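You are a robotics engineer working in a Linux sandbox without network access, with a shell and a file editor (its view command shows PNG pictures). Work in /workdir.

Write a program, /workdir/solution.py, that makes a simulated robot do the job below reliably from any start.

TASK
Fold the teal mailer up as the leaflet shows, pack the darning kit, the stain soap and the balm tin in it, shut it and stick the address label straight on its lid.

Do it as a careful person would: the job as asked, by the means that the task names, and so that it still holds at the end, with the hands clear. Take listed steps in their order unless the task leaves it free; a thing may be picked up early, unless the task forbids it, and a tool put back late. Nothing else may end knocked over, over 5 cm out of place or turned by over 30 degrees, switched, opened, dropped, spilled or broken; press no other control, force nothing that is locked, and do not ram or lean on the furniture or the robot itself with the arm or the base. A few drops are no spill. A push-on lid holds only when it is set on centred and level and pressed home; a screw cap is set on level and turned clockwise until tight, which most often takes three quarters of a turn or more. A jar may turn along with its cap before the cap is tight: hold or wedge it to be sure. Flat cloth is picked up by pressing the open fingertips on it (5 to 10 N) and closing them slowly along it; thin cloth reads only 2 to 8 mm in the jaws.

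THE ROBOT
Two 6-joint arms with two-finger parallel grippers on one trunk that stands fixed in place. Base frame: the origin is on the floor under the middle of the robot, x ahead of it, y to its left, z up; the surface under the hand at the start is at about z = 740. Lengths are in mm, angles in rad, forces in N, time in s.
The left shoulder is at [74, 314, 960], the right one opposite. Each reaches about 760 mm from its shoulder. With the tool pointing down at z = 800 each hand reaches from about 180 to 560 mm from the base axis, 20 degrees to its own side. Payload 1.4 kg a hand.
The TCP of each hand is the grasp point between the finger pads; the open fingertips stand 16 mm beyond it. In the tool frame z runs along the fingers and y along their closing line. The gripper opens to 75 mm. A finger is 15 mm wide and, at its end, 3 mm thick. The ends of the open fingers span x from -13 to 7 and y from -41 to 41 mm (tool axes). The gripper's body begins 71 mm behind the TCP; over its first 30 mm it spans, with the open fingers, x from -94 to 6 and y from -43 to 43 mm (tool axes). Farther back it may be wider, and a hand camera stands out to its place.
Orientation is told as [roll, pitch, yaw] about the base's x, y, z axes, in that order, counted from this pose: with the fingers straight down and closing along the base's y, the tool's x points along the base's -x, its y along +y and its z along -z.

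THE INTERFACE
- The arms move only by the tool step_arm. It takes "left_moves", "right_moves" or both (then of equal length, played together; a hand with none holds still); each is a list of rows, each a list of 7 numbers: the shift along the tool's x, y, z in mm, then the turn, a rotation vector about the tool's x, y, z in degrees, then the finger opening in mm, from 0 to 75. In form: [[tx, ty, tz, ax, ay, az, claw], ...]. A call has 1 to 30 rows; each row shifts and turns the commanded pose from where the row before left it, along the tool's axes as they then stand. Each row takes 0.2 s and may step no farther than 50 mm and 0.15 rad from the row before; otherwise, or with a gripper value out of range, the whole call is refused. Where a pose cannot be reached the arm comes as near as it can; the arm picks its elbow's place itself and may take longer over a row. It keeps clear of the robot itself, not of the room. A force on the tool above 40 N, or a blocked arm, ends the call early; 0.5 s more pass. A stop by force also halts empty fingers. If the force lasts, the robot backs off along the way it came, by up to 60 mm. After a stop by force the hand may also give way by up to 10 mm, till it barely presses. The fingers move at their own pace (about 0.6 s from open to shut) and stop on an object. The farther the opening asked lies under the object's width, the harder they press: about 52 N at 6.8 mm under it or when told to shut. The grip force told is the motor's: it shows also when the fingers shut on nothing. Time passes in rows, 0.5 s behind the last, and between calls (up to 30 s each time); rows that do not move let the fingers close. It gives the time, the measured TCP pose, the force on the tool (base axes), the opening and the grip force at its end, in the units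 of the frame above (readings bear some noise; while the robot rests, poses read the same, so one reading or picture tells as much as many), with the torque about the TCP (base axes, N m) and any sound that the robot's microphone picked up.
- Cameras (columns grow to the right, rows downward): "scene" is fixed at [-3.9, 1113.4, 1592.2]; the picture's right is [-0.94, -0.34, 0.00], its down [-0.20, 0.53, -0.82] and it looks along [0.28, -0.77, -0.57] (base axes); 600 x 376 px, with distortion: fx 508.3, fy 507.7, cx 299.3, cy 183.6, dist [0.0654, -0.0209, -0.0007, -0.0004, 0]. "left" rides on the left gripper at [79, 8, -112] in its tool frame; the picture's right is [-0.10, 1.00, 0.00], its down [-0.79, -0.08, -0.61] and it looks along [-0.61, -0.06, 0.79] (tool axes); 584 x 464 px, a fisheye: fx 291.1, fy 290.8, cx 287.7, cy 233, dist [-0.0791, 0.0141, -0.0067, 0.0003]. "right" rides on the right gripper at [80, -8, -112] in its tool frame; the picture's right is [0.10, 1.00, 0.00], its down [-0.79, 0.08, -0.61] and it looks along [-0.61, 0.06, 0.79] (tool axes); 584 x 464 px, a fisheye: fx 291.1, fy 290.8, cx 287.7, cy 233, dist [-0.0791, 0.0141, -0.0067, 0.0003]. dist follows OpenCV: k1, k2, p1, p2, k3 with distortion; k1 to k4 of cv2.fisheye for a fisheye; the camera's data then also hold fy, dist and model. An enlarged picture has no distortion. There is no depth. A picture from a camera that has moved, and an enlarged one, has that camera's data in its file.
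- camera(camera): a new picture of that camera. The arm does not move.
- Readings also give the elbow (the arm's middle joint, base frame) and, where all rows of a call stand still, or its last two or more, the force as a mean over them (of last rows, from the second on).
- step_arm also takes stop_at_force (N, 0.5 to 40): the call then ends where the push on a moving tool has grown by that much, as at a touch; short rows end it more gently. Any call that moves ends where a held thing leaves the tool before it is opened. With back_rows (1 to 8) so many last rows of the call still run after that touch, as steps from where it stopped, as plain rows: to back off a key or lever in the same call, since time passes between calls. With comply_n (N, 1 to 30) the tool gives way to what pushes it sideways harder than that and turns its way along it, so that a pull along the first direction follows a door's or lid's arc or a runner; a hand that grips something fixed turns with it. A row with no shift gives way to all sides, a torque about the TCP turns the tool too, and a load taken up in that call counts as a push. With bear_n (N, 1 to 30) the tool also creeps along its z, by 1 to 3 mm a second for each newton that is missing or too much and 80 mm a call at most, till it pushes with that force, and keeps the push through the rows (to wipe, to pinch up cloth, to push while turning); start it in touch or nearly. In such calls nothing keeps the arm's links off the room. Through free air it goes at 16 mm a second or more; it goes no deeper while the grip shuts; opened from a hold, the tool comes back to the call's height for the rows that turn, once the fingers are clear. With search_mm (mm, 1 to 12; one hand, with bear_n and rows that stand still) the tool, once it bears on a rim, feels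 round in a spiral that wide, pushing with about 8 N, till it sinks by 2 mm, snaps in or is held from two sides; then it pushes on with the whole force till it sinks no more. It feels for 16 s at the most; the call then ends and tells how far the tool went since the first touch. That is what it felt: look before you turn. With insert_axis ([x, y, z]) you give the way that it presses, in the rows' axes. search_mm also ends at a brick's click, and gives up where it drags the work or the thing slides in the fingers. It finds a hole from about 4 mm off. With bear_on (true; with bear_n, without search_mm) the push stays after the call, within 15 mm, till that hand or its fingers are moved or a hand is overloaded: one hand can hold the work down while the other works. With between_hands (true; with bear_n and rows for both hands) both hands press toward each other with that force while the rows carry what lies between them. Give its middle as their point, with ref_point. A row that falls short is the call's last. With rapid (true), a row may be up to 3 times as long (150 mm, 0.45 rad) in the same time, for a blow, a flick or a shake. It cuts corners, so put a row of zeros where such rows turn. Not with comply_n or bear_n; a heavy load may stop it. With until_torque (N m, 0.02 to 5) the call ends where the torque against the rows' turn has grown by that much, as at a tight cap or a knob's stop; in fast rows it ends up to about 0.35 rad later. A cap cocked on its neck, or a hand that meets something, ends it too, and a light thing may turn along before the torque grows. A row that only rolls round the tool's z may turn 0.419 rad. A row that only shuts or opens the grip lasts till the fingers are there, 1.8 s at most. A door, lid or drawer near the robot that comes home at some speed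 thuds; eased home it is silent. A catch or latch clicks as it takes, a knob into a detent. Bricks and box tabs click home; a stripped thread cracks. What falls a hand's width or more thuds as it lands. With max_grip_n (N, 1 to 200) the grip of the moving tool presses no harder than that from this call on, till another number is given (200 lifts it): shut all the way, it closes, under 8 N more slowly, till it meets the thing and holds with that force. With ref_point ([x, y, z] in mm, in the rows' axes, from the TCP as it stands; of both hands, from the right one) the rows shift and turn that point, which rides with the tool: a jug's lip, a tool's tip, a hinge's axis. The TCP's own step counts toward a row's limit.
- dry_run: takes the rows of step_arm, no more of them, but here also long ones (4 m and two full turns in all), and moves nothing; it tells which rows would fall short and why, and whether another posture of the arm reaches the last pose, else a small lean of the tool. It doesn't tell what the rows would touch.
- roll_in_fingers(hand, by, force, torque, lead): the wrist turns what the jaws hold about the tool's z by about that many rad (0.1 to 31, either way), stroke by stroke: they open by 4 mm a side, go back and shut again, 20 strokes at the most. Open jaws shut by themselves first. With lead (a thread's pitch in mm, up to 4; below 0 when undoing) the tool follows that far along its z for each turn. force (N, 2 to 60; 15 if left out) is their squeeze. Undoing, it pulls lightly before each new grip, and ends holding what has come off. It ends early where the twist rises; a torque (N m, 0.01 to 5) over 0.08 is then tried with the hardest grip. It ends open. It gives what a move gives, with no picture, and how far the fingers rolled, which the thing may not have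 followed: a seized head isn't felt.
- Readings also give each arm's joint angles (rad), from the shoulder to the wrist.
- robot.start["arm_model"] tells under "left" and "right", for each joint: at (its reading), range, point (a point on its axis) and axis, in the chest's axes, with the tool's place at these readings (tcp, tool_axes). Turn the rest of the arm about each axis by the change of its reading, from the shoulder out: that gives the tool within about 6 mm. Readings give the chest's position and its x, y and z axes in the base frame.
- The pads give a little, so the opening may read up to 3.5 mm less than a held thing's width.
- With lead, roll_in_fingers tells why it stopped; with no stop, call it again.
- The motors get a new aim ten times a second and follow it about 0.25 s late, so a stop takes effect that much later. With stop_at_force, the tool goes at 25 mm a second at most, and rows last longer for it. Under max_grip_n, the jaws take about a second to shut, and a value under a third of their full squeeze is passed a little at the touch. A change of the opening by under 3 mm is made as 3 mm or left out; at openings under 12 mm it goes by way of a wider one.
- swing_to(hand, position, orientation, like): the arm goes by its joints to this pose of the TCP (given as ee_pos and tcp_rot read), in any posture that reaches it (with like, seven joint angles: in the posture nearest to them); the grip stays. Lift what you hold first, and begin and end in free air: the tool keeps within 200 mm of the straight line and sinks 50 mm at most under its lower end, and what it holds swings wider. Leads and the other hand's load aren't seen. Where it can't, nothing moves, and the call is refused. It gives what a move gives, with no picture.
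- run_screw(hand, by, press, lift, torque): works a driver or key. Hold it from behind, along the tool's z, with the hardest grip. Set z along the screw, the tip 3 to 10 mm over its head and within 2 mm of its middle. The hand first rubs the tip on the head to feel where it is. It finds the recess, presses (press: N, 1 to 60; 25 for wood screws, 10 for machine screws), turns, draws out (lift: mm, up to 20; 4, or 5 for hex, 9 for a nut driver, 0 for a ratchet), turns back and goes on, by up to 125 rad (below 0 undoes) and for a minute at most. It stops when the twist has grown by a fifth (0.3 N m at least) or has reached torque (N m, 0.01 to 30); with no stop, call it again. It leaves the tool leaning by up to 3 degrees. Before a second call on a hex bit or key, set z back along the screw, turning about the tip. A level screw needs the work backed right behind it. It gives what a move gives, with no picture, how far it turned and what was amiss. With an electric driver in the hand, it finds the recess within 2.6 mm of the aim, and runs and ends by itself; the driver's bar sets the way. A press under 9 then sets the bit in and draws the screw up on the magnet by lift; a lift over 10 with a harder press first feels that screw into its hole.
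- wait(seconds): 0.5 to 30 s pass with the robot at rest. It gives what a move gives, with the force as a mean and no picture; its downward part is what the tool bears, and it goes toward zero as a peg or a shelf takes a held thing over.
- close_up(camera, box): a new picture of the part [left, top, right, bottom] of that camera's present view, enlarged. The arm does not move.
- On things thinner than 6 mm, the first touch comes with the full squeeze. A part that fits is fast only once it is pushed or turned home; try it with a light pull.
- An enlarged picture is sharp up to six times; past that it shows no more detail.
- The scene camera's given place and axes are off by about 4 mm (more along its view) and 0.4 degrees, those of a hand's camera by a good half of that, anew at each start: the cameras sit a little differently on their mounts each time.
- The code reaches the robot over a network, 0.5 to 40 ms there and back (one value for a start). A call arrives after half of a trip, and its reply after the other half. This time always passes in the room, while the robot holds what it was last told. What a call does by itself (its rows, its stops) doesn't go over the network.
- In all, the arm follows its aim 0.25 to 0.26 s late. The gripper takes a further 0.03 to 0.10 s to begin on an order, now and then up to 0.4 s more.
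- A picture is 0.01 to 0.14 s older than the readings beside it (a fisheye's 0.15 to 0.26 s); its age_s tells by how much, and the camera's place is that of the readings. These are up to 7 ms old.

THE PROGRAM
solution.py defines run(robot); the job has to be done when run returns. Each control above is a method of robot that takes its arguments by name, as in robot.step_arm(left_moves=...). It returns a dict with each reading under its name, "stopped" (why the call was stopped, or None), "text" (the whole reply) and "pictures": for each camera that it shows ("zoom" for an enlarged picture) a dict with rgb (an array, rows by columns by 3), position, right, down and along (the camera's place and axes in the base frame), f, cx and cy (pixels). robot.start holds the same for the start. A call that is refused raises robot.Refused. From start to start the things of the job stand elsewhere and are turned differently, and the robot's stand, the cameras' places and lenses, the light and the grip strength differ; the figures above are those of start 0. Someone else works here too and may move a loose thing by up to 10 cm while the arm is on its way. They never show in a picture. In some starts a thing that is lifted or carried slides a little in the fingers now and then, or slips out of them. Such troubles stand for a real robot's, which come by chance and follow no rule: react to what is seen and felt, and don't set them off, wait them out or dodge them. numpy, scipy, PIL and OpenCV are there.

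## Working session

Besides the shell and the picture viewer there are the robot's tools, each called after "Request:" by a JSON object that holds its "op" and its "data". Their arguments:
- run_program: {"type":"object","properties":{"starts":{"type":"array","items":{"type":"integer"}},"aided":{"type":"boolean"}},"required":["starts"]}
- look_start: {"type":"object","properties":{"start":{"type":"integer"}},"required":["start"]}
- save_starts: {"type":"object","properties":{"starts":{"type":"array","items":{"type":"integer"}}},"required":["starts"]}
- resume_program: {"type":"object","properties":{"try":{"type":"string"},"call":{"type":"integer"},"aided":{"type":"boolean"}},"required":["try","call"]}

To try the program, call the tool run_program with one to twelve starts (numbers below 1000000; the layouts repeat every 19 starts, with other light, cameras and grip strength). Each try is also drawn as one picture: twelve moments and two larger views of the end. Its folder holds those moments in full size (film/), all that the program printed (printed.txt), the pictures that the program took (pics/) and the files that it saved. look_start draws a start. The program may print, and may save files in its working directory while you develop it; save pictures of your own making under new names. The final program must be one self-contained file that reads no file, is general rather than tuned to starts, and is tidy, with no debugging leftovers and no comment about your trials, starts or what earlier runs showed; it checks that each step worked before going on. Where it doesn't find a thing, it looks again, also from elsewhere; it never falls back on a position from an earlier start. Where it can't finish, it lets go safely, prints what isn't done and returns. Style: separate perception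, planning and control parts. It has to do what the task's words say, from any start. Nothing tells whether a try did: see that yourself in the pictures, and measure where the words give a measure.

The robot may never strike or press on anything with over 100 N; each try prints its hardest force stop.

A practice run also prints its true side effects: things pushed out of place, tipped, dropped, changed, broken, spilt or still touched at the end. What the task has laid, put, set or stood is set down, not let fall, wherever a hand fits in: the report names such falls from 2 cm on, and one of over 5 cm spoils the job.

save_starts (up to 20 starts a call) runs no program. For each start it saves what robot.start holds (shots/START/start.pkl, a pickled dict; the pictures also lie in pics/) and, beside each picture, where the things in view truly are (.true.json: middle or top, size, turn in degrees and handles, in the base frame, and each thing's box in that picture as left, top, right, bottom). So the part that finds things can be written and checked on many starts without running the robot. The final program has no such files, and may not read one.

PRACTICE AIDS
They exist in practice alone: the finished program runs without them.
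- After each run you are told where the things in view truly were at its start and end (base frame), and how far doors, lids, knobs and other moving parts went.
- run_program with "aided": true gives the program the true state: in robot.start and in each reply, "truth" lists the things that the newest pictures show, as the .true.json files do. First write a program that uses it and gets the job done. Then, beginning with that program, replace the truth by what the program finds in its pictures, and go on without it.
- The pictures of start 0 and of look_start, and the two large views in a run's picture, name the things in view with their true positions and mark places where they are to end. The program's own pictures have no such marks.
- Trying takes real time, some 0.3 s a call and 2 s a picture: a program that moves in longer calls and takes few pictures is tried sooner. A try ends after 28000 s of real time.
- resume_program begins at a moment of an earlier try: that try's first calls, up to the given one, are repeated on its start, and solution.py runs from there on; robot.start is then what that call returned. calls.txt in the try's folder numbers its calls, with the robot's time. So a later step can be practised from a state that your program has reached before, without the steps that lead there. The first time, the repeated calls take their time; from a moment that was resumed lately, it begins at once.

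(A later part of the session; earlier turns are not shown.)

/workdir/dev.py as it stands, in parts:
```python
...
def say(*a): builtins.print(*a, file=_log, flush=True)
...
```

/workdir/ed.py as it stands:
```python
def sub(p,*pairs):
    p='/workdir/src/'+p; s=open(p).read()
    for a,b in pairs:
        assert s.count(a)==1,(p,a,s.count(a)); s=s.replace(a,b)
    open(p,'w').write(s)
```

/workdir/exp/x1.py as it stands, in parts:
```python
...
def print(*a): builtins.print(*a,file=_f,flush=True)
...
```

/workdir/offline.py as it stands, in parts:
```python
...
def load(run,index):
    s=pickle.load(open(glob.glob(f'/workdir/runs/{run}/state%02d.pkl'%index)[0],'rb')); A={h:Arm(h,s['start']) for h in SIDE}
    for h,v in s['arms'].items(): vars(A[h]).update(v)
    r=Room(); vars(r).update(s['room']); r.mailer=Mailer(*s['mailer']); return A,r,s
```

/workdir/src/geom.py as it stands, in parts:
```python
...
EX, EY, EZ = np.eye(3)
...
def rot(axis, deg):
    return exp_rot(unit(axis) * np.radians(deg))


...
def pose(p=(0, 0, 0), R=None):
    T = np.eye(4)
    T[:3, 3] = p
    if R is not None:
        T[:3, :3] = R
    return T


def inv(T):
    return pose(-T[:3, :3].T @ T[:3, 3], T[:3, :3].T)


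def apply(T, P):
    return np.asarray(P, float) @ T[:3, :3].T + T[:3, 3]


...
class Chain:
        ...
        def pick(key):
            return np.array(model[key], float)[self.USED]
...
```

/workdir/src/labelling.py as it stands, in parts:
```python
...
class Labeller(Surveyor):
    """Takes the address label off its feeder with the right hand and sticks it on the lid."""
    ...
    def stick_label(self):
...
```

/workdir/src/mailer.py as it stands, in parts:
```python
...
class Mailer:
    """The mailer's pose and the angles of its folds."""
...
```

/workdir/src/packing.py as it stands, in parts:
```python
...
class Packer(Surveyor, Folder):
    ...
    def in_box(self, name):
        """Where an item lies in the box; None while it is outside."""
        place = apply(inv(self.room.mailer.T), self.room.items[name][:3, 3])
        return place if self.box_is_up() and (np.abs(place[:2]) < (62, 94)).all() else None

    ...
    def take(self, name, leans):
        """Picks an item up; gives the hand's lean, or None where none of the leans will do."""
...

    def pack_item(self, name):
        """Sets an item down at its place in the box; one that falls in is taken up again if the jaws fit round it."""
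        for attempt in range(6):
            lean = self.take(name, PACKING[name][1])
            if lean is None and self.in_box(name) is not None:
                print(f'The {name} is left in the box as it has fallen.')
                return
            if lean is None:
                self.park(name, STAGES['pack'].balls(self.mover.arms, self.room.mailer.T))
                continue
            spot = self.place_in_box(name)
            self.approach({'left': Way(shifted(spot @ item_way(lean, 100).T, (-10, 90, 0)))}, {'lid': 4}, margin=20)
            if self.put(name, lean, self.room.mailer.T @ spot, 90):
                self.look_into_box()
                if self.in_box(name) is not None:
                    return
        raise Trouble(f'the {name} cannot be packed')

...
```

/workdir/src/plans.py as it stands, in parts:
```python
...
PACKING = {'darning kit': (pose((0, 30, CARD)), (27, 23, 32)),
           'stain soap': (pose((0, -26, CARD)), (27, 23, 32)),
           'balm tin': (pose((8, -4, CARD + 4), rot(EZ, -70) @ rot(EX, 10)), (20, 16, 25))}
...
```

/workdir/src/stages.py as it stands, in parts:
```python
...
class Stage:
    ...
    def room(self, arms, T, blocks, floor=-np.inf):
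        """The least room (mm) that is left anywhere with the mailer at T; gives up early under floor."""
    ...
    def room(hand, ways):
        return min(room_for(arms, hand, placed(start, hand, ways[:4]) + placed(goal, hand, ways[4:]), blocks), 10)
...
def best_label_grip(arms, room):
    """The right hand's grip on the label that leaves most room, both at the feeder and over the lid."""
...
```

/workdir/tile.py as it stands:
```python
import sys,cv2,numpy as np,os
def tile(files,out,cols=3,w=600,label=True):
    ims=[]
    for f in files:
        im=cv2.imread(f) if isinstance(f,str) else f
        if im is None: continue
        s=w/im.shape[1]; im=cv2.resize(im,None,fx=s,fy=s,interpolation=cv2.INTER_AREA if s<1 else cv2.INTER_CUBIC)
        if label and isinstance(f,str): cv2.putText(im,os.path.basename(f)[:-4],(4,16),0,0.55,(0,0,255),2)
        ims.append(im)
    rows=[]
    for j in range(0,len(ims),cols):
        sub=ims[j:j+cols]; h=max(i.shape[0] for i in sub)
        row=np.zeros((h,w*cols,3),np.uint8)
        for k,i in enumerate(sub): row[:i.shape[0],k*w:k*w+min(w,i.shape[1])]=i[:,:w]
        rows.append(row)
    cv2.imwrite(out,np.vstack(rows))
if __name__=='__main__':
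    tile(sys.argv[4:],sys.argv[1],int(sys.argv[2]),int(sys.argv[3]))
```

```bash
cd /workdir && cat runs/165_start150/printed.txt; cut -c1-200 runs/165_start150/log.txt | grep -v "weak\|label c... misfit\|  fit"
```

```text
Traceback (most recent call last):
  File "solution.py", line 2942, in run
    s = _load(spy); job = restore(spy, s); first = s['index']; job.mover.take(robot.start); spy.key, spy.kcall = _key(robot.start), spy.calls
  File "solution.py", line 2931, in _load
    return pickle.load(open(max(('/tmp/states/' + f for f in near), key=os.path.getmtime), 'rb'))
                            ~~~^^^^^^^^^^^^^^^^^^^^^^^^^^^^^^^^^^^^^^^^^^^^^^^^^^^^^^^^^^
ValueError: max() iterable argument is empty
```

```bash
cd /workdir && sed -n 294,306p runs/158_start150/calls.txt | cut -c1-120; ls /tmp/states | grep -E "^(659|660|661)\." ; for f in /tmp/states/66[01].*; do cmp -s $f runs/158_start150/state16.pkl && echo same $f; done
```

```text
294 650.2 s step_arm
295 650.2 s camera
296 651.9 s step_arm
297 652.6 s step_arm
298 655.6 s step_arm
299 658.0 s step_arm
300 658.0 s camera
301 660.1 s step_arm
302 660.1 s camera
303 660.9 s step_arm
304 664.0 s step_arm
305 664.0 s camera
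306 665.8 s step_arm
660.9_1338_840
same /tmp/states/660.9_1338_840
```

```bash
cd /workdir && python3 - <<'EOF'
s=open('dev.py').read()
s=s.replace("""    return pickle.load(open(max(('/tmp/states/' + f for f in near)""","""    near = near or [f for f in os.listdir('/tmp/states') if (np.abs(np.array(f.split('_'), float) - want) <= (1.5, 4, 4)).all()]
    say('resume', want, near)
    return pickle.load(open(max(('/tmp/states/' + f for f in near)""")
open('dev.py','w').write(s)
EOF
python3 build.py dev
```

```text
2959 lines
```

Request:
{"op": "resume_program", "data": {"try": "158_start150", "call": 303, "aided": true}}

```text
start 150: the program ran to its end; ended at 872 s after 100 calls; force stops 0; side effects: cp balm was dropped, not set down; balm tin was let fall 9 cm into its place; picture: runs/166_start150/film.png
truly, at the start (base frame, mm): teal mailer middle [261.0, 33.0, 741.0], turned -65.0 degrees; darning kit middle [353.0, 478.0, 748.0], turned -140.0 degrees; teal mailer inside top [265.0, 34.0, 743.0], turned -65.0 degrees; stain soap middle [351.0, 321.0, 748.0], turned 84.0 degrees; balm tin middle [426.0, 351.0, 748.0], turned -6.0 degrees; address label middle [428.0, -316.0, 815.0], turned -58.0 degrees; teal mailer right outer wall middle [321.0, -91.0, 741.0], turned to 0.0 degrees (shut 90.0, open 0.0); teal mailer front wall middle [173.0, -9.0, 741.0], turned to 0.0 degrees (shut 90.0, open 0.0); teal mailer right front ear middle [230.0, -125.0, 741.0], turned to -0.0 degrees (shut 90.0, open 0.0); teal mailer right wall top middle [337.0, -125.0, 741.0], turned to 0.0 degrees (shut 90.0, open 0.0); teal mailer back wall middle [350.0, 75.0, 741.0], turned to -0.0 degrees (shut 90.0, open 0.0); teal mailer right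 back ear middle [404.0, -42.0, 741.0], turned to 0.0 degrees (shut 90.0, open 0.0); teal mailer right inner wall middle [353.0, -158.0, 741.0], turned to 0.0 degrees (shut 90.0, open 0.0); teal mailer left outer wall middle [202.0, 157.0, 741.0], turned to 0.0 degrees (shut 90.0, open 0.0); teal mailer right lid wing middle [488.0, 11.0, 741.0], turned to 0.0 degrees (shut 90.0, open 0.0); teal mailer lid middle [437.0, 116.0, 741.0], turned to -0.0 degrees (shut 90.0, open 0.0)
truly, at the end (base frame, mm): teal mailer middle [395.0, 30.0, 741.0], turned -94.0 degrees; address label middle [428.0, -316.0, 815.0], turned -58.0 degrees; teal mailer lid middle [396.0, 30.0, 807.0], turned to 91.5 degrees (shut 90.0, open 0.0); teal mailer left wall top middle [402.0, 130.0, 809.0], turned to 92.0 degrees (shut 90.0, open 0.0); teal mailer front wall middle [331.0, 34.0, 775.0], turned to 89.3 degrees (shut 90.0, open 0.0); teal mailer tuck flap middle [334.0, 34.0, 774.0], turned to 88.1 degrees (shut 90.0, open 0.0); teal mailer left lid wing middle [402.0, 116.0, 782.0], turned to 102.5 degrees (shut 90.0, open 0.0); teal mailer left inner wall middle [402.0, 126.0, 776.0], turned to 87.4 degrees (shut 90.0, open 0.0); teal mailer left outer wall middle [402.0, 133.0, 776.0], turned to 89.6 degrees (shut 90.0, open 0.0); teal mailer back wall middle [459.0, 25.0, 776.0], turned to 90.6 degrees (shut 90.0, open 0.0); teal mailer right wall top middle [388.0, -70.0, 809.0], turned to 92.4 degrees (shut 90.0, open 0.0); teal mailer right lid wing middle [390.0, -61.0, 782.0], turned to 92.8 degrees (shut 90.0, open 0.0); teal mailer right outer wall middle [388.0, -74.0, 776.0], turned to 89.6 degrees (shut 90.0, open 0.0); label feeder middle [460.0, -295.0, 777.0],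 turned -58.0 degrees; mailer leaflet middle [731.0, -92.0, 873.0], turned -103.0 degrees
truly, parts that move: teal mailer right outer wall turns from 90 (shut) to 0 (open) degrees: 0 at the start, 0 to 89.6 on the way, 89.6 at the end; teal mailer front wall turns from 90 (shut) to 0 (open) degrees: 0 at the start, 0 to 89.5 on the way, 89.3 at the end; teal mailer right front ear turns from 90 (shut) to 0 (open) degrees: -0 at the start, -0 to 89.6 on the way, 89.6 at the end; teal mailer right wall top turns from 90 (shut) to 0 (open) degrees: 0 at the start, 0 to 92.5 on the way, 92.4 at the end; teal mailer back wall turns from 90 (shut) to 0 (open) degrees: -0 at the start, -0 to 91.1 on the way, 90.6 at the end; teal mailer right back ear turns from 90 (shut) to 0 (open) degrees: 0 at the start, 0 to 0 on the way, 0 at the end; teal mailer right inner wall turns from 90 (shut) to 0 (open) degrees: 0 at the start, 0 to 87 on the way, 87 at the end; teal mailer left outer wall turns from 90 (shut) to 0 (open) degrees: 0 at the start, 0 to 90.4 on the way, 89.6 at the end
```

```bash
cd /workdir && cat runs/166_start150/printed.txt; cut -c1-200 runs/166_start150/log.txt | grep -v "weak\|label c... misfit\|  fit"
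```

```text
resume [ 659.7 1337.   840. ] ['660.9_1338_840']
== 16 crease_tuck call 303 t=660 TRUE 403,101,-9 t0 F89 lo90 lt93 li87 ro90 rt92 ri87
before darning kit [-2. 47.  3.] 177 t0 | balm tin [-11.  -3.   3.] -81 t0 | stain soap [  2. -49.   3.] 3 t0 |
grip ((20, 64), array([180.,  -0., 120.]))
  item balm tin moved 2 err [ 8.5  0.1 -4. ] 90
after darning kit [-1. 51.  3.] 177 t0 | balm tin [ 4.  9. 13.] -106 t24 | stain soap [  6. -50.   3.] -1 t0 |
  pinch left 8.7 True
   STOP call 337 stopped in row 9 (right hand): the held thing left the tool; [1.1, 0.4, 2.6] [-1.7, 0.1, 0.4] 59.3 3.0 [] _move:43<follow:2023<twist:2638<crease_tuck:2650<crease_tuck:14<_run_c
tucked darning kit [-1. 52.  3.] 177 t0 | balm tin [ 4.  8. 13.] -106 t24 | stain soap [  6. -50.   4.] -1 t0 |
== 17 fold_wings call 347 t=737 TRUE 401,6,1 t0 F89 B89 lfe90 lbe90 lw-8 lo90 lt93 li88 ri87
== 18 shut_lid call 375 t=810 TRUE 392,15,0 t0 B90 T45 lw103 lt92 rfe90 rw172 ro90 rt92 ri87
   STOP call 386 stopped in row 3 (left hand): the held thing left the tool;  [-1.0, 0.6, 1.4] [-1.0, -0.4, -0.1] 2.2 0.0 [] _move:43<follow:2023<shut_lid:2701<_run_code:88<_run_module_as_main:20
== END call 403 t=872 cpu 7 TRUE 387,32,-4 t0 F89 B91 L92 T88 lw102 lo90 lt92 li87 rw93 rt92
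```

```bash
cd /workdir; ls runs/166_start150/pics | grep png | tr '\n' ' '; python3 - <<'EOF'
import pickle,glob,sys,numpy as np
sys.path.insert(0,'/workdir/src')
from geom import *
for r in ('164','166'):
  for f in sorted(glob.glob(f'/workdir/runs/{r}_start150/state*.pkl')):
    a=pickle.load(open(f,'rb'))['all']; m=a['teal mailer']; U=inv(pose(m['centre'],rot(EZ,m['yaw']+90)))
    print(r,f[-6:-4],[(n[:4],apply(U,a[n]['centre']).round().tolist(),a[n]['yaw']-m['yaw']-90) for n in('darning kit','balm tin','stain soap')])
EOF
```

```text
353_left.png 355_left.png 357_left.png 359_left.png 364_left.png 371_left.png 375_left.png 377_left.png 383_right.png 391_right.png 393_right.png 399_right.png 406_right.png 413_left.png 421_left.png 431_left.png 433_left.png 441_right.png 446_left.png 448_left.png 164 15 [('darn', [-11.0, 334.0, 6.0], -150.0), ('balm', [14.0, 472.0, 6.0], 26.0), ('stai', [131.0, 271.0, 6.0], 8.0)]
164 16 [('darn', [-2.0, 44.0, 10.0], 179.0), ('balm', [5.0, -4.0, 19.0], -75.0), ('stai', [-0.0, -51.0, 10.0], 3.0)]
164 17 [('darn', [-2.0, 45.0, 10.0], 180.0), ('balm', [6.0, -5.0, 19.0], -75.0), ('stai', [1.0, -51.0, 10.0], 3.0)]
164 18 [('darn', [-1.0, 46.0, 10.0], 179.0), ('balm', [6.0, -4.0, 10.0], -76.0), ('stai', [1.0, -51.0, 10.0], 2.0)]
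164 19 [('darn', [-2.0, 47.0, 10.0], 180.0), ('balm', [5.0, -4.0, 10.0], -74.0), ('stai', [1.0, -52.0, 10.0], 3.0)]
164 20 [('darn', [3.0, 44.0, 10.0], -182.0), ('balm', [9.0, -8.0, 10.0], -77.0), ('stai', [1.0, -57.0, 10.0], 3.0)]
164 21 [('darn', [3.0, 44.0, 10.0], -182.0), ('balm', [9.0, -8.0, 10.0], -77.0), ('stai', [1.0, -57.0, 10.0], 3.0)]
166 16 [('darn', [-2.0, 47.0, 10.0], 177.0), ('balm', [-11.0, -3.0, 10.0], -81.0), ('stai', [2.0, -49.0, 10.0], 3.0)]
166 17 [('darn', [-1.0, 52.0, 10.0], 177.0), ('balm', [4.0, 8.0, 20.0], -106.0), ('stai', [6.0, -50.0, 11.0], -1.0)]
166 18 [('darn', [1.0, 54.0, 9.0], 176.0), ('balm', [4.0, 6.0, 18.0], -103.0), ('stai', [6.0, -50.0, 9.0], -2.0)]
166 19 [('darn', [5.0, 26.0, 10.0], 177.0), ('balm', [8.0, -23.0, 10.0], -103.0), ('stai', [9.0, -68.0, 10.0], -1.0)]
```

```bash
cd /workdir && cat > /tmp/e2.py <<'EOF'
import sys; sys.path.insert(0,'/workdir')
from ed import sub
sub('packing.py',
('''    def pack_item(self, name):
        """Sets an item down at its place in the box; one that falls in is taken up again if the jaws fit round it."""
        for attempt in range(6):
            lean = self.take(name, PACKING[name][1])
            if lean is None and self.in_box(name) is not None:
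                print(f'The {name} is left in the box as it has fallen.')
''', '''    def at_its_place(self, name):
        place = self.in_box(name)
        return place is not None and np.linalg.norm(place[:2] - PACKING[name][0][:2, 3]) < 22

    def pack_item(self, name):
        """Sets an item down in the box. One that falls in off its place is taken up again, if the jaws fit round it."""
        for attempt in range(6):
            lean = None if self.at_its_place(name) else self.take(name, PACKING[name][1])
            if lean is None and self.in_box(name) is not None:
                print(f'The {name} was not set down: it lies in the box as it has fallen.')
'''))
EOF
python3 /tmp/e2.py && python3 build.py dev && cat > /tmp/x.py <<'EOF'
_sl = Labeller.smooth_label
def smooth_label(job):
    s = pickle.load(open('/workdir/runs/158_start150/state19.pkl', 'rb'))
    job.room.label, now = s['room']['label'], job.room.mailer
    job.room.mailer = Mailer(*s['mailer']); grip = best_label_grip(job.mover.arms, job.room); job.room.mailer = now
    first = [True]; pick, hand, lay = Labeller.pick_label, Labeller.label_in_hand, Labeller.lay_label
    Labeller.pick_label = lambda j: grip if first[0] else pick(j)
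    Labeller.label_in_hand = lambda j, g: np.eye(4) if first[0] else hand(j, g)
    def lay_label(j, g, e):
        if first[0]: first[0] = False
        else: lay(j, g, e)
    Labeller.lay_label = lay_label
    job.stick_label(); _sl(job)
Labeller.smooth_label = smooth_label
EOF
```

```text
2963 lines
```

Request:
{"op": "resume_program", "data": {"try": "158_start150", "call": 429, "aided": true}}

```text
start 150: the program ran to its end; ended at 973 s after 25 calls; force stops 1, the hardest at 61 N; side effects: cp balm was dropped, not set down; balm tin was let fall 8 cm into its place; picture: runs/167_start150/film.png
truly, at the start (base frame, mm): teal mailer middle [261.0, 33.0, 741.0], turned -65.0 degrees; darning kit middle [353.0, 478.0, 748.0], turned -140.0 degrees; teal mailer inside top [265.0, 34.0, 743.0], turned -65.0 degrees; stain soap middle [351.0, 321.0, 748.0], turned 84.0 degrees; balm tin middle [426.0, 351.0, 748.0], turned -6.0 degrees; address label middle [428.0, -316.0, 815.0], turned -58.0 degrees; teal mailer right outer wall middle [321.0, -91.0, 741.0], turned to 0.0 degrees (shut 90.0, open 0.0); teal mailer front wall middle [173.0, -9.0, 741.0], turned to 0.0 degrees (shut 90.0, open 0.0); teal mailer right front ear middle [230.0, -125.0, 741.0], turned to -0.0 degrees (shut 90.0, open 0.0); teal mailer right wall top middle [337.0, -125.0, 741.0], turned to 0.0 degrees (shut 90.0, open 0.0); teal mailer back wall middle [350.0, 75.0, 741.0], turned to -0.0 degrees (shut 90.0, open 0.0); teal mailer right back ear middle [404.0, -42.0, 741.0], turned to 0.0 degrees (shut 90.0, open 0.0); teal mailer right inner wall middle [353.0, -158.0, 741.0], turned to 0.0 degrees (shut 90.0, open 0.0); teal mailer left outer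 wall middle [202.0, 157.0, 741.0], turned to 0.0 degrees (shut 90.0, open 0.0); teal mailer right lid wing middle [488.0, 11.0, 741.0], turned to 0.0 degrees (shut 90.0, open 0.0); teal mailer lid middle [437.0, 116.0, 741.0], turned to -0.0 degrees (shut 90.0, open 0.0)
truly, at the end (base frame, mm): address label middle [378.0, 115.0, 810.0], turned -68.0 degrees; teal mailer left wall top middle [361.0, 204.0, 809.0], turned to 90.9 degrees (shut 90.0, open 0.0); label feeder middle [460.0, -295.0, 777.0], turned -58.0 degrees; teal mailer left outer wall middle [361.0, 207.0, 776.0], turned to 89.6 degrees (shut 90.0, open 0.0); teal mailer left inner wall middle [362.0, 200.0, 776.0], turned to 88.5 degrees (shut 90.0, open 0.0); teal mailer lid middle [373.0, 104.0, 808.0], turned to 91.1 degrees (shut 90.0, open 0.0); teal mailer tuck flap middle [311.0, 97.0, 776.0], turned to 88.5 degrees (shut 90.0, open 0.0); teal mailer front wall middle [308.0, 97.0, 775.0], turned to 89.4 degrees (shut 90.0, open 0.0); teal mailer back wall middle [435.0, 111.0, 776.0], turned to 90.4 degrees (shut 90.0, open 0.0); teal mailer right lid wing middle [382.0, 17.0, 783.0], turned to 100.4 degrees (shut 90.0, open 0.0); teal mailer right wall top middle [383.0, 4.0, 809.0], turned to 91.7 degrees (shut 90.0, open 0.0); teal mailer right inner wall middle [383.0, 8.0, 776.0], turned to 87.7 degrees (shut 90.0, open 0.0)
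truly, parts that move: teal mailer right outer wall turns from 90 (shut) to 0 (open) degrees: 0 at the start, 0 to 90.3 on the way, 89.6 at the end; teal mailer front wall turns from 90 (shut) to 0 (open) degrees: 0 at the start, 0 to 89.5 on the way, 89.4 at the end; teal mailer right front ear turns from 90 (shut) to 0 (open) degrees: -0 at the start, -4.3 to 150.3 on the way, 89.6 at the end; teal mailer right wall top turns from 90 (shut) to 0 (open) degrees: 0 at the start, 0 to 98.1 on the way, 91.7 at the end; teal mailer back wall turns from 90 (shut) to 0 (open) degrees: -0 at the start, -0 to 161.9 on the way, 90.4 at the end; teal mailer right back ear turns from 90 (shut) to 0 (open) degrees: 0 at the start, -77.5 to 159.3 on the way, 89.7 at the end; teal mailer right inner wall turns from 90 (shut) to 0 (open) degrees: 0 at the start, 0 to 103.5 on the way, 87.7 at the end; teal mailer left outer wall turns from 90 (shut) to 0 (open) degrees: 0 at the start, -0.1 to 90.4 on the way, 89.6 at the end
```

```bash
cd /workdir && cat runs/167_start150/printed.txt; cut -c1-200 runs/167_start150/log.txt; grep -c swing_to runs/167_start150/calls.txt
```

```text
resume [ 923.4 1455.   846. ] ['923.4_1455_847']
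== 20 smooth_label call 429 t=923 TRUE 359,107,7 t0 B91 L91 lbe90 lw128 lt91 rbe90 rw100 ro90 rt92 ri88
   weak c433 v1 sup 0.79 [0.5 0.4 0.3]
   weak c435 v2 sup 0.77 [0.4 0.3 0.2]
  fit1 c435 v2 sup 0.77 n307 err [-2.4 -1.4 -0.6] -1  15<inspect:2081<label_on_lid:2786<st
  label c435 onlid misfit inf None eye [-16.   9. 249.] true in box [-148. -494.  174.] 82.0 90
   weak c440 v1 sup 0.69 [0.5 0.5 0.3]
  fit2 c440 v1 sup 0.69 n103 err [-2.4 -1.7 -0.6] -1  15<label_in_hand:2773<<lambda>:8<sti
  label c440 onlid misfit 1.1 (array([ 5.3,  3.5, -0.3]), array([ 0.4, -2.6, 45. ])) eye [-31.  35. 312.] true in box [ -8.  24. 140.] 55.0 45
FAIL Trouble('the right hand cannot reach [283.  99. 853.]') [('smooth_label', 13), ('stick_label', 2816), ('lay_label', 11), ('lay_label', 2802), ('go', 1947), ('_move', 43), ('move', 1943), ('rows_t
1
```

```bash
cd /workdir && rm -f /tmp/x.py && python3 build.py && cp solution.py final_v8.py && awk 'length>120' solution.py | wc -l && (python3 -m pyflakes solution.py 2>&1 | head) ; grep -n "open(\|pickle\|truth\|SPY" solution.py | head; diff final_v7.py final_v8.py | grep -c '^[<>]'
```

```text
2882 lines
0
python3.13: No module named pyflakes
180
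```

Request:
{"op": "run_program", "data": {"starts": [155,156,157,158,159,161]}}

```text
start 155: the program ran to its end; ended at 878 s after 417 calls; force stops 0; side effects: none; picture: runs/168_start155/film.png
truly, at the start (base frame, mm): teal mailer middle [234.0, -29.0, 741.0], turned -102.0 degrees; darning kit middle [418.0, 192.0, 748.0], turned -132.0 degrees; teal mailer inside top [238.0, -30.0, 743.0], turned -102.0 degrees; stain soap middle [255.0, 275.0, 748.0], turned -137.0 degrees; balm tin middle [379.0, 354.0, 748.0], turned 83.0 degrees; address label middle [465.0, -410.0, 815.0], turned -82.0 degrees; teal mailer left inner wall middle [278.0, 178.0, 741.0], turned to 0.0 degrees (shut 90.0, open 0.0); teal mailer left wall top middle [270.0, 142.0, 741.0], turned to 0.0 degrees (shut 90.0, open 0.0); teal mailer left back ear middle [356.0, 77.0, 741.0], turned to 0.0 degrees (shut 90.0, open 0.0); teal mailer left outer wall middle [263.0, 106.0, 741.0], turned to 0.0 degrees (shut 90.0, open 0.0); teal mailer right back ear middle [303.0, -175.0, 741.0], turned to 0.0 degrees (shut 90.0, open 0.0); teal mailer back wall middle [331.0, -49.0, 741.0], turned to -0.0 degrees (shut 90.0, open 0.0); teal mailer right lid wing middle [401.0, -184.0, 741.0], turned to 0.0 degrees (shut 90.0, open 0.0); teal mailer right outer wall middle [206.0, -163.0, 741.0], turned to 0.0 degrees (shut 90.0, open 0.0); teal mailer lid middle [425.0, -69.0, 741.0], turned to -0.0 degrees (shut 90.0, open 0.0); teal mailer left lid wing middle [450.0, 46.0, 741.0], turned to 0.0 degrees (shut 90.0, open 0.0)
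truly, at the end (base frame, mm): teal mailer middle [403.0, 32.0, 741.0], turned -90.0 degrees; darning kit middle [403.0, 80.0, 751.0], turned 177.0 degrees; teal mailer inside top [407.0, 32.0, 743.0], turned -90.0 degrees; stain soap middle [396.0, -18.0, 751.0], turned 178.0 degrees; balm tin middle [404.0, 29.0, 751.0], turned 17.0 degrees; address label middle [404.0, 28.0, 809.0], turned -91.0 degrees; label feeder middle [503.0, -405.0, 777.0], turned -82.0 degrees; teal mailer left wall top middle [404.0, 132.0, 809.0], turned to 91.2 degrees (shut 90.0, open 0.0); teal mailer left front ear middle [368.0, 132.0, 775.0], turned to 89.6 degrees (shut 90.0, open 0.0); teal mailer left outer wall middle [404.0, 135.0, 776.0], turned to 89.6 degrees (shut 90.0, open 0.0); teal mailer left inner wall middle [404.0, 128.0, 776.0], turned to 88.1 degrees (shut 90.0, open 0.0); teal mailer left lid wing middle [404.0, 118.0, 782.0], turned to 102.5 degrees (shut 90.0, open 0.0); teal mailer left back ear middle [438.0, 131.0, 774.0], turned to 89.6 degrees (shut 90.0, open 0.0); teal mailer right wall top middle [402.0, -69.0, 810.0], turned to 89.7 degrees (shut 90.0, open 0.0); teal mailer right front ear middle [367.0, -68.0, 775.0], turned to 89.6 degrees (shut 90.0, open 0.0); teal mailer right outer wall middle [402.0, -72.0, 776.0], turned to 89.6 degrees (shut 90.0, open 0.0)
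truly, parts that move: teal mailer left inner wall turns from 90 (shut) to 0 (open) degrees: 0 at the start, 0 to 109.9 on the way, 88.1 at the end; teal mailer left wall top turns from 90 (shut) to 0 (open) degrees: 0 at the start, 0 to 97.9 on the way, 91.2 at the end; teal mailer left back ear turns from 90 (shut) to 0 (open) degrees: 0 at the start, -77.1 to 150.3 on the way, 89.6 at the end; teal mailer left outer wall turns from 90 (shut) to 0 (open) degrees: 0 at the start, -0.1 to 90.4 on the way, 89.6 at the end; teal mailer right back ear turns from 90 (shut) to 0 (open) degrees: 0 at the start, -77.1 to 163.7 on the way, 89.6 at the end; teal mailer back wall turns from 90 (shut) to 0 (open) degrees: -0 at the start, -0 to 161.9 on the way, 91.1 at the end; teal mailer right lid wing turns from 90 (shut) to 0 (open) degrees: 0 at the start, 0 to 172 on the way, 103.2 at the end; teal mailer right outer wall turns from 90 (shut) to 0 (open) degrees: 0 at the start, -0.9 to 90.4 on the way, 89.6 at the end
The mailer is folded, packed, shut and labelled.

start 156: the program ran to its end; ended at 902 s after 433 calls; force stops 0; side effects: none; picture: runs/168_start156/film.png
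truly, at the start (base frame, mm): teal mailer middle [416.0, 38.0, 741.0], turned -67.0 degrees; darning kit middle [591.0, 381.0, 748.0], turned -79.0 degrees; teal mailer inside top [420.0, 40.0, 743.0], turned -67.0 degrees; stain soap middle [446.0, 438.0, 748.0], turned -119.0 degrees; balm tin middle [291.0, 355.0, 748.0], turned 161.0 degrees; address label middle [555.0, -268.0, 815.0], turned -75.0 degrees; teal mailer front wall middle [326.0, 0.0, 741.0], turned to 0.0 degrees (shut 90.0, open 0.0); teal mailer left front ear middle [277.0, 119.0, 741.0], turned to -0.0 degrees (shut 90.0, open 0.0); teal mailer right front ear middle [377.0, -118.0, 741.0], turned to -0.0 degrees (shut 90.0, open 0.0); teal mailer left outer wall middle [362.0, 165.0, 741.0], turned to 0.0 degrees (shut 90.0, open 0.0); teal mailer left inner wall middle [333.0, 233.0, 741.0], turned to 0.0 degrees (shut 90.0, open 0.0); teal mailer left wall top middle [348.0, 199.0, 741.0], turned to 0.0 degrees (shut 90.0, open 0.0); teal mailer right outer wall middle [469.0, -88.0, 741.0], turned to 0.0 degrees (shut 90.0, open 0.0); teal mailer back wall middle [506.0, 77.0, 741.0], turned to -0.0 degrees (shut 90.0, open 0.0); teal mailer right wall top middle [484.0, -123.0, 741.0], turned to 0.0 degrees (shut 90.0, open 0.0); teal mailer left back ear middle [455.0, 195.0, 741.0], turned to 0.0 degrees (shut 90.0, open 0.0)
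truly, at the end (base frame, mm): teal mailer middle [392.0, 23.0, 741.0], turned -96.0 degrees; darning kit middle [406.0, 66.0, 751.0], turned -7.0 degrees; address label middle [391.0, 21.0, 809.0], turned -96.0 degrees; teal mailer left wall top middle [402.0, 123.0, 809.0], turned to 92.0 degrees (shut 90.0, open 0.0); teal mailer left front ear middle [366.0, 126.0, 775.0], turned to 89.6 degrees (shut 90.0, open 0.0); teal mailer left outer wall middle [402.0, 126.0, 776.0], turned to 89.6 degrees (shut 90.0, open 0.0); teal mailer left inner wall middle [401.0, 119.0, 776.0], turned to 87.4 degrees (shut 90.0, open 0.0); teal mailer left lid wing middle [401.0, 109.0, 782.0], turned to 102.5 degrees (shut 90.0, open 0.0); teal mailer right wall top middle [382.0, -77.0, 809.0], turned to 92.8 degrees (shut 90.0, open 0.0); teal mailer right front ear middle [347.0, -73.0, 775.0], turned to 89.6 degrees (shut 90.0, open 0.0); teal mailer right outer wall middle [382.0, -80.0, 776.0], turned to 89.6 degrees (shut 90.0, open 0.0); teal mailer right inner wall middle [383.0, -73.0, 776.0], turned to 86.6 degrees (shut 90.0, open 0.0); label feeder middle [591.0, -258.0, 777.0], turned -75.0 degrees; teal mailer right lid wing middle [384.0, -63.0, 782.0], turned to 103.2 degrees (shut 90.0, open 0.0); teal mailer right back ear middle [417.0, -80.0, 774.0], turned to 89.6 degrees (shut 90.0, open 0.0); teal mailer front wall middle [328.0, 29.0, 775.0], turned to 89.4 degrees (shut 90.0, open 0.0)
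truly, parts that move: teal mailer front wall turns from 90 (shut) to 0 (open) degrees: 0 at the start, 0 to 89.5 on the way, 89.4 at the end; teal mailer left front ear turns from 90 (shut) to 0 (open) degrees: -0 at the start, -0 to 152.3 on the way, 89.6 at the end; teal mailer right front ear turns from 90 (shut) to 0 (open) degrees: -0 at the start, -0 to 152.5 on the way, 89.6 at the end; teal mailer left outer wall turns from 90 (shut) to 0 (open) degrees: 0 at the start, -0.2 to 90.4 on the way, 89.6 at the end; teal mailer left inner wall turns from 90 (shut) to 0 (open) degrees: 0 at the start, 0 to 110.1 on the way, 87.4 at the end; teal mailer left wall top turns from 90 (shut) to 0 (open) degrees: 0 at the start, 0 to 98.1 on the way, 92 at the end; teal mailer right outer wall turns from 90 (shut) to 0 (open) degrees: 0 at the start, -1.1 to 90.4 on the way, 89.6 at the end; teal mailer back wall turns from 90 (shut) to 0 (open) degrees: -0 at the start, -0 to 161.8 on the way, 91 at the end
The mailer is folded, packed, shut and labelled.

start 157: the program ran to its end; ended at 900 s after 438 calls; force stops 0; side effects: none; picture: runs/168_start157/film.png
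truly, at the start (base frame, mm): teal mailer middle [240.0, -27.0, 741.0], turned -94.0 degrees; darning kit middle [262.0, 427.0, 748.0], turned 163.0 degrees; teal mailer inside top [244.0, -27.0, 743.0], turned -94.0 degrees; stain soap middle [458.0, 244.0, 748.0], turned 19.0 degrees; balm tin middle [577.0, 145.0, 748.0], turned -99.0 degrees; address label middle [425.0, -346.0, 815.0], turned -104.0 degrees; teal mailer back wall middle [338.0, -34.0, 741.0], turned to -0.0 degrees (shut 90.0, open 0.0); teal mailer left inner wall middle [256.0, 184.0, 741.0], turned to 0.0 degrees (shut 90.0, open 0.0); teal mailer left back ear middle [346.0, 94.0, 741.0], turned to 0.0 degrees (shut 90.0, open 0.0); teal mailer left wall top middle [253.0, 148.0, 741.0], turned to 0.0 degrees (shut 90.0, open 0.0); teal mailer right outer wall middle [229.0, -164.0, 741.0], turned to 0.0 degrees (shut 90.0, open 0.0); teal mailer left outer wall middle [250.0, 110.0, 741.0], turned to 0.0 degrees (shut 90.0, open 0.0); teal mailer front wall middle [142.0, -19.0, 741.0], turned to 0.0 degrees (shut 90.0, open 0.0); teal mailer right back ear middle [326.0, -162.0, 741.0], turned to 0.0 degrees (shut 90.0, open 0.0); teal mailer left lid wing middle [444.0, 75.0, 741.0], turned to 0.0 degrees (shut 90.0, open 0.0); teal mailer right wall top middle [226.0, -201.0, 741.0], turned to 0.0 degrees (shut 90.0, open 0.0)
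truly, at the end (base frame, mm): teal mailer middle [399.0, 25.0, 741.0], turned -90.0 degrees; teal mailer inside top [403.0, 25.0, 743.0], turned -90.0 degrees; stain soap middle [401.0, -27.0, 751.0], turned 1.0 degrees; balm tin middle [404.0, 24.0, 751.0], turned -171.0 degrees; address label middle [403.0, 27.0, 809.0], turned -89.0 degrees; label feeder middle [461.0, -356.0, 777.0], turned -104.0 degrees; teal mailer left wall top middle [400.0, 125.0, 809.0], turned to 91.9 degrees (shut 90.0, open 0.0); teal mailer left front ear middle [364.0, 125.0, 775.0], turned to 89.6 degrees (shut 90.0, open 0.0); teal mailer left outer wall middle [400.0, 128.0, 776.0], turned to 89.6 degrees (shut 90.0, open 0.0); teal mailer left inner wall middle [400.0, 121.0, 776.0], turned to 87.5 degrees (shut 90.0, open 0.0); teal mailer left lid wing middle [400.0, 111.0, 782.0], turned to 102.5 degrees (shut 90.0, open 0.0); teal mailer left back ear middle [434.0, 125.0, 774.0], turned to 89.6 degrees (shut 90.0, open 0.0); teal mailer right wall top middle [399.0, -75.0, 809.0], turned to 92.7 degrees (shut 90.0, open 0.0); teal mailer right front ear middle [363.0, -75.0, 775.0], turned to 89.6 degrees (shut 90.0, open 0.0); teal mailer right outer wall middle [398.0, -79.0, 776.0], turned to 89.6 degrees (shut 90.0, open 0.0); teal mailer right inner wall middle [399.0, -72.0, 776.0], turned to 86.6 degrees (shut 90.0, open 0.0)
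truly, parts that move: teal mailer back wall turns from 90 (shut) to 0 (open) degrees: -0 at the start, -0 to 161.9 on the way, 91.1 at the end; teal mailer left inner wall turns from 90 (shut) to 0 (open) degrees: 0 at the start, 0 to 111 on the way, 87.5 at the end; teal mailer left back ear turns from 90 (shut) to 0 (open) degrees: 0 at the start, -77.2 to 160.7 on the way, 89.6 at the end; teal mailer left wall top turns from 90 (shut) to 0 (open) degrees: 0 at the start, 0 to 97.8 on the way, 91.9 at the end; teal mailer right outer wall turns from 90 (shut) to 0 (open) degrees: 0 at the start, -2.2 to 90.4 on the way, 89.6 at the end; teal mailer left outer wall turns from 90 (shut) to 0 (open) degrees: 0 at the start, -0.2 to 90.4 on the way, 89.6 at the end; teal mailer front wall turns from 90 (shut) to 0 (open) degrees: 0 at the start, 0 to 89.7 on the way, 89.3 at the end; teal mailer right back ear turns from 90 (shut) to 0 (open) degrees: 0 at the start, -77.2 to 171.5 on the way, 89.6 at the end
The mailer is folded, packed, shut and labelled.

start 158: the program ran to its end; ended at 860 s after 413 calls; force stops 0; side effects: none; picture: runs/168_start158/film.png
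truly, at the start (base frame, mm): teal mailer middle [407.0, 39.0, 741.0], turned -109.0 degrees; darning kit middle [587.0, 355.0, 748.0], turned -155.0 degrees; teal mailer inside top [411.0, 38.0, 743.0], turned -109.0 degrees; stain soap middle [350.0, 295.0, 748.0], turned 171.0 degrees; balm tin middle [472.0, 412.0, 748.0], turned 39.0 degrees; address label middle [462.0, -426.0, 815.0], turned -117.0 degrees; teal mailer right outer wall middle [362.0, -91.0, 741.0], turned to 0.0 degrees (shut 90.0, open 0.0); teal mailer right wall top middle [350.0, -126.0, 741.0], turned to 0.0 degrees (shut 90.0, open 0.0); teal mailer right front ear middle [274.0, -51.0, 741.0], turned to -0.0 degrees (shut 90.0, open 0.0); teal mailer right inner wall middle [337.0, -161.0, 741.0], turned to 0.0 degrees (shut 90.0, open 0.0); teal mailer right back ear middle [456.0, -115.0, 741.0], turned to 0.0 degrees (shut 90.0, open 0.0); teal mailer front wall middle [315.0, 71.0, 741.0], turned to 0.0 degrees (shut 90.0, open 0.0); teal mailer back wall middle [500.0, 6.0, 741.0], turned to -0.0 degrees (shut 90.0, open 0.0); teal mailer right lid wing middle [553.0, -137.0, 741.0], turned to 0.0 degrees (shut 90.0, open 0.0); teal mailer lid middle [591.0, -26.0, 741.0], turned to -0.0 degrees (shut 90.0, open 0.0); teal mailer left front ear middle [359.0, 192.0, 741.0], turned to -0.0 degrees (shut 90.0, open 0.0)
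truly, at the end (base frame, mm): teal mailer middle [393.0, 36.0, 741.0], turned -91.0 degrees; darning kit middle [393.0, 83.0, 751.0], turned 175.0 degrees; address label middle [392.0, 34.0, 809.0], turned -91.0 degrees; label feeder middle [496.0, -443.0, 777.0], turned -117.0 degrees; teal mailer left wall top middle [395.0, 136.0, 810.0], turned to 90.0 degrees (shut 90.0, open 0.0); teal mailer left front ear middle [360.0, 137.0, 775.0], turned to 89.6 degrees (shut 90.0, open 0.0); teal mailer left outer wall middle [395.0, 139.0, 776.0], turned to 89.6 degrees (shut 90.0, open 0.0); teal mailer left inner wall middle [395.0, 132.0, 776.0], turned to 89.4 degrees (shut 90.0, open 0.0); teal mailer left lid wing middle [395.0, 122.0, 782.0], turned to 102.3 degrees (shut 90.0, open 0.0); teal mailer right wall top middle [390.0, -65.0, 809.0], turned to 92.4 degrees (shut 90.0, open 0.0); teal mailer right front ear middle [355.0, -64.0, 775.0], turned to 89.6 degrees (shut 90.0, open 0.0); teal mailer right outer wall middle [390.0, -68.0, 776.0], turned to 89.6 degrees (shut 90.0, open 0.0); teal mailer right inner wall middle [390.0, -61.0, 776.0], turned to 87.0 degrees (shut 90.0, open 0.0); teal mailer front wall middle [328.0, 37.0, 775.0], turned to 89.3 degrees (shut 90.0, open 0.0); teal mailer tuck flap middle [331.0, 37.0, 774.0], turned to 88.5 degrees (shut 90.0, open 0.0); teal mailer lid middle [393.0, 36.0, 807.0], turned to 91.1 degrees (shut 90.0, open 0.0)
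truly, parts that move: teal mailer right outer wall turns from 90 (shut) to 0 (open) degrees: 0 at the start, 0 to 90.4 on the way, 89.6 at the end; teal mailer right wall top turns from 90 (shut) to 0 (open) degrees: 0 at the start, 0 to 98.1 on the way, 92.4 at the end; teal mailer right front ear turns from 90 (shut) to 0 (open) degrees: -0 at the start, -0 to 153.2 on the way, 89.6 at the end; teal mailer right inner wall turns from 90 (shut) to 0 (open) degrees: 0 at the start, 0 to 108.5 on the way, 87 at the end; teal mailer right back ear turns from 90 (shut) to 0 (open) degrees: 0 at the start, -77.4 to 156.3 on the way, 89.6 at the end; teal mailer front wall turns from 90 (shut) to 0 (open) degrees: 0 at the start, 0 to 89.5 on the way, 89.3 at the end; teal mailer back wall turns from 90 (shut) to 0 (open) degrees: -0 at the start, -0 to 161.9 on the way, 91 at the end; teal mailer right lid wing turns from 90 (shut) to 0 (open) degrees: 0 at the start, 0 to 172 on the way, 103.1 at the end
The mailer is folded, packed, shut and labelled.

start 159: the program ran to its end; ended at 872 s after 414 calls; force stops 0; side effects: none; picture: runs/168_start159/film.png
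truly, at the start (base frame, mm): teal mailer middle [406.0, 30.0, 741.0], turned -70.0 degrees; darning kit middle [538.0, 412.0, 748.0], turned -142.0 degrees; teal mailer inside top [409.0, 32.0, 743.0], turned -70.0 degrees; stain soap middle [440.0, 423.0, 748.0], turned -103.0 degrees; balm tin middle [676.0, 329.0, 748.0], turned 122.0 degrees; address label middle [544.0, -217.0, 815.0], turned -110.0 degrees; teal mailer right front ear middle [357.0, -123.0, 741.0], turned to -0.0 degrees (shut 90.0, open 0.0); teal mailer right inner wall middle [476.0, -169.0, 741.0], turned to 0.0 degrees (shut 90.0, open 0.0); label feeder middle [579.0, -230.0, 777.0], turned -110.0 degrees; teal mailer right wall top middle [464.0, -134.0, 741.0], turned to 0.0 degrees (shut 90.0, open 0.0); teal mailer left inner wall middle [335.0, 230.0, 741.0], turned to 0.0 degrees (shut 90.0, open 0.0); teal mailer right outer wall middle [451.0, -99.0, 741.0], turned to 0.0 degrees (shut 90.0, open 0.0); teal mailer left wall top middle [347.0, 195.0, 741.0], turned to 0.0 degrees (shut 90.0, open 0.0)
truly, at the end (base frame, mm): teal mailer middle [396.0, 25.0, 741.0], turned -93.0 degrees; darning kit middle [394.0, 77.0, 751.0], turned 174.0 degrees; teal mailer inside top [400.0, 25.0, 743.0], turned -93.0 degrees; stain soap middle [385.0, -20.0, 751.0], turned 178.0 degrees; balm tin middle [394.0, 27.0, 751.0], turned 36.0 degrees; address label middle [396.0, 24.0, 809.0], turned -93.0 degrees; teal mailer left wall top middle [402.0, 125.0, 809.0], turned to 90.5 degrees (shut 90.0, open 0.0); teal mailer left front ear middle [367.0, 127.0, 775.0], turned to 89.6 degrees (shut 90.0, open 0.0); teal mailer left outer wall middle [402.0, 129.0, 776.0], turned to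 89.6 degrees (shut 90.0, open 0.0); teal mailer left inner wall middle [402.0, 121.0, 776.0], turned to 88.9 degrees (shut 90.0, open 0.0); teal mailer left lid wing middle [402.0, 112.0, 782.0], turned to 102.5 degrees (shut 90.0, open 0.0); teal mailer left back ear middle [437.0, 123.0, 774.0], turned to 89.6 degrees (shut 90.0, open 0.0); teal mailer right wall top middle [390.0, -75.0, 809.0], turned to 92.7 degrees (shut 90.0, open 0.0); teal mailer right front ear middle [355.0, -73.0, 775.0], turned to 89.6 degrees (shut 90.0, open 0.0); teal mailer right outer wall middle [390.0, -78.0, 776.0], turned to 89.6 degrees (shut 90.0, open 0.0); teal mailer right inner wall middle [390.0, -71.0, 776.0], turned to 86.7 degrees (shut 90.0, open 0.0)
truly, parts that move: teal mailer right front ear turns from 90 (shut) to 0 (open) degrees: -0 at the start, -0 to 151.4 on the way, 89.6 at the end; teal mailer right inner wall turns from 90 (shut) to 0 (open) degrees: 0 at the start, 0 to 109.9 on the way, 86.7 at the end; teal mailer right wall top turns from 90 (shut) to 0 (open) degrees: 0 at the start, 0 to 98.1 on the way, 92.7 at the end; teal mailer left inner wall turns from 90 (shut) to 0 (open) degrees: 0 at the start, 0 to 111.4 on the way, 88.9 at the end; teal mailer right outer wall turns from 90 (shut) to 0 (open) degrees: 0 at the start, -0.8 to 90.4 on the way, 89.6 at the end; teal mailer left wall top turns from 90 (shut) to 0 (open) degrees: 0 at the start, 0 to 98.1 on the way, 90.5 at the end; teal mailer back wall turns from 90 (shut) to 0 (open) degrees: -0 at the start, -0 to 161.9 on the way, 91 at the end; teal mailer front wall turns from 90 (shut) to 0 (open) degrees: 0 at the start, 0 to 89.5 on the way, 89.3 at the end
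The mailer is folded, packed, shut and labelled.

start 161: the program ran to its end; ended at 866 s after 410 calls; force stops 0; side effects: none; picture: runs/168_start161/film.png
truly, at the start (base frame, mm): teal mailer middle [436.0, 37.0, 741.0], turned -104.0 degrees; darning kit middle [434.0, 381.0, 748.0], turned -53.0 degrees; teal mailer inside top [440.0, 36.0, 743.0], turned -104.0 degrees; stain soap middle [655.0, 276.0, 748.0], turned -172.0 degrees; balm tin middle [629.0, 367.0, 748.0], turned 85.0 degrees; address label middle [432.0, -355.0, 815.0], turned -90.0 degrees; teal mailer right front ear middle [311.0, -65.0, 741.0], turned to -0.0 degrees (shut 90.0, open 0.0); teal mailer left front ear middle [373.0, 185.0, 741.0], turned to -0.0 degrees (shut 90.0, open 0.0); teal mailer front wall middle [341.0, 60.0, 741.0], turned to 0.0 degrees (shut 90.0, open 0.0); teal mailer left outer wall middle [469.0, 171.0, 741.0], turned to 0.0 degrees (shut 90.0, open 0.0); teal mailer right outer wall middle [403.0, -96.0, 741.0], turned to 0.0 degrees (shut 90.0, open 0.0); teal mailer left wall top middle [478.0, 207.0, 741.0], turned to 0.0 degrees (shut 90.0, open 0.0); teal mailer right wall top middle [394.0, -133.0, 741.0], turned to 0.0 degrees (shut 90.0, open 0.0); teal mailer left inner wall middle [486.0, 243.0, 741.0], turned to 0.0 degrees (shut 90.0, open 0.0); teal mailer right inner wall middle [385.0, -168.0, 741.0], turned to 0.0 degrees (shut 90.0, open 0.0); teal mailer left back ear middle [560.0, 139.0, 741.0], turned to 0.0 degrees (shut 90.0, open 0.0)
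truly, at the end (base frame, mm): teal mailer middle [390.0, 16.0, 741.0], turned -94.0 degrees; stain soap middle [382.0, -36.0, 751.0], turned 178.0 degrees; balm tin middle [388.0, 10.0, 751.0], turned 5.0 degrees; address label middle [389.0, 14.0, 809.0], turned -94.0 degrees; label feeder middle [470.0, -354.0, 777.0], turned -90.0 degrees; teal mailer left wall top middle [397.0, 116.0, 809.0], turned to 92.5 degrees (shut 90.0, open 0.0); teal mailer left front ear middle [362.0, 119.0, 775.0], turned to 89.6 degrees (shut 90.0, open 0.0); teal mailer left outer wall middle [397.0, 119.0, 776.0], turned to 89.6 degrees (shut 90.0, open 0.0); teal mailer left inner wall middle [397.0, 112.0, 776.0], turned to 86.9 degrees (shut 90.0, open 0.0); teal mailer left lid wing middle [397.0, 102.0, 782.0], turned to 102.5 degrees (shut 90.0, open 0.0); teal mailer right wall top middle [383.0, -84.0, 809.0], turned to 93.6 degrees (shut 90.0, open 0.0); teal mailer left back ear middle [432.0, 114.0, 774.0], turned to 89.6 degrees (shut 90.0, open 0.0); teal mailer right front ear middle [347.0, -81.0, 775.0], turned to 89.6 degrees (shut 90.0, open 0.0); teal mailer right outer wall middle [383.0, -87.0, 776.0], turned to 89.6 degrees (shut 90.0, open 0.0); teal mailer right inner wall middle [383.0, -80.0, 776.0], turned to 85.8 degrees (shut 90.0, open 0.0); teal mailer right lid wing middle [384.0, -70.0, 782.0], turned to 103.2 degrees (shut 90.0, open 0.0)
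truly, parts that move: teal mailer right front ear turns from 90 (shut) to 0 (open) degrees: -0 at the start, -0 to 152.8 on the way, 89.6 at the end; teal mailer left front ear turns from 90 (shut) to 0 (open) degrees: -0 at the start, -0 to 151.8 on the way, 89.6 at the end; teal mailer front wall turns from 90 (shut) to 0 (open) degrees: 0 at the start, 0 to 89.5 on the way, 89.4 at the end; teal mailer left outer wall turns from 90 (shut) to 0 (open) degrees: 0 at the start, -0.1 to 90.4 on the way, 89.6 at the end; teal mailer right outer wall turns from 90 (shut) to 0 (open) degrees: 0 at the start, -3.2 to 90.4 on the way, 89.6 at the end; teal mailer left wall top turns from 90 (shut) to 0 (open) degrees: 0 at the start, 0 to 98.1 on the way, 92.5 at the end; teal mailer right wall top turns from 90 (shut) to 0 (open) degrees: 0 at the start, 0 to 98.1 on the way, 93.6 at the end; teal mailer left inner wall turns from 90 (shut) to 0 (open) degrees: 0 at the start, 0 to 107.3 on the way, 86.9 at the end
The mailer is folded, packed, shut and labelled.
```

```bash
cd /workdir && cmp solution.py final_v8.py && cat check.py && python3 check.py 168
```

```text
import sys,glob,cv2,numpy as np,os
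from tile import tile
def teal(im):
    h=cv2.cvtColor(im,cv2.COLOR_BGR2HSV); return (h[...,0]>75)&(h[...,0]<105)&(h[...,1]>110)
def yellow(im):
    h=cv2.cvtColor(im,cv2.COLOR_BGR2HSV); return (h[...,0]>18)&(h[...,0]<36)&(h[...,1]>150)&(h[...,2]>70)
def crop(im,text):
    m=cv2.morphologyEx(teal(im).astype(np.uint8),cv2.MORPH_CLOSE,np.ones((15,15)))
    n,l,st,c=cv2.connectedComponentsWithStats(m); k=1+np.argmax(st[1:,4]); x,y,w,h=st[k,:4]; s=int(max(w,h)*0.58)
    big=cv2.copyMakeBorder(im,s,s,s,s,cv2.BORDER_CONSTANT); cx,cy=x+w//2+s,y+h//2+s
    out=cv2.resize(big[cy-s:cy+s,cx-s:cx+s],(240,240),interpolation=cv2.INTER_AREA); cv2.putText(out,text,(3,14),0,0.5,(0,0,255),2); return out
A,B=[],[]
for d in sum((sorted(glob.glob(f'/workdir/runs/{r}_*')) for r in sys.argv[1:]),[]):
    fs=sorted(glob.glob(d+'/pics/*_left.png')); name=d.split('start')[-1]
    best=None
    for f in fs[len(fs)//2:]:
        im=cv2.imread(f); t=cv2.morphologyEx(teal(im).astype(np.uint8),cv2.MORPH_CLOSE,np.ones((61,61)))
        if (yellow(im)&(t>0)).sum()>500: 
            best=f
            nxt=[g for g in sorted(glob.glob(d+'/pics/*.png')) if g>f][:3]
            if any('right' in g for g in nxt): break
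    A.append(crop(cv2.imread(best or fs[-1]),name+' '+os.path.basename(best or 'none')[:3])); B.append(crop(cv2.imread(fs[-1]),name))
ims=[]
for i in range(0,len(A),6):
    pad=[np.zeros((240,240,3),np.uint8)]*(6-len(A[i:i+6])); ims+=A[i:i+6]+pad+B[i:i+6]+pad
tile(ims,'/tmp/check.png',6,240)
```

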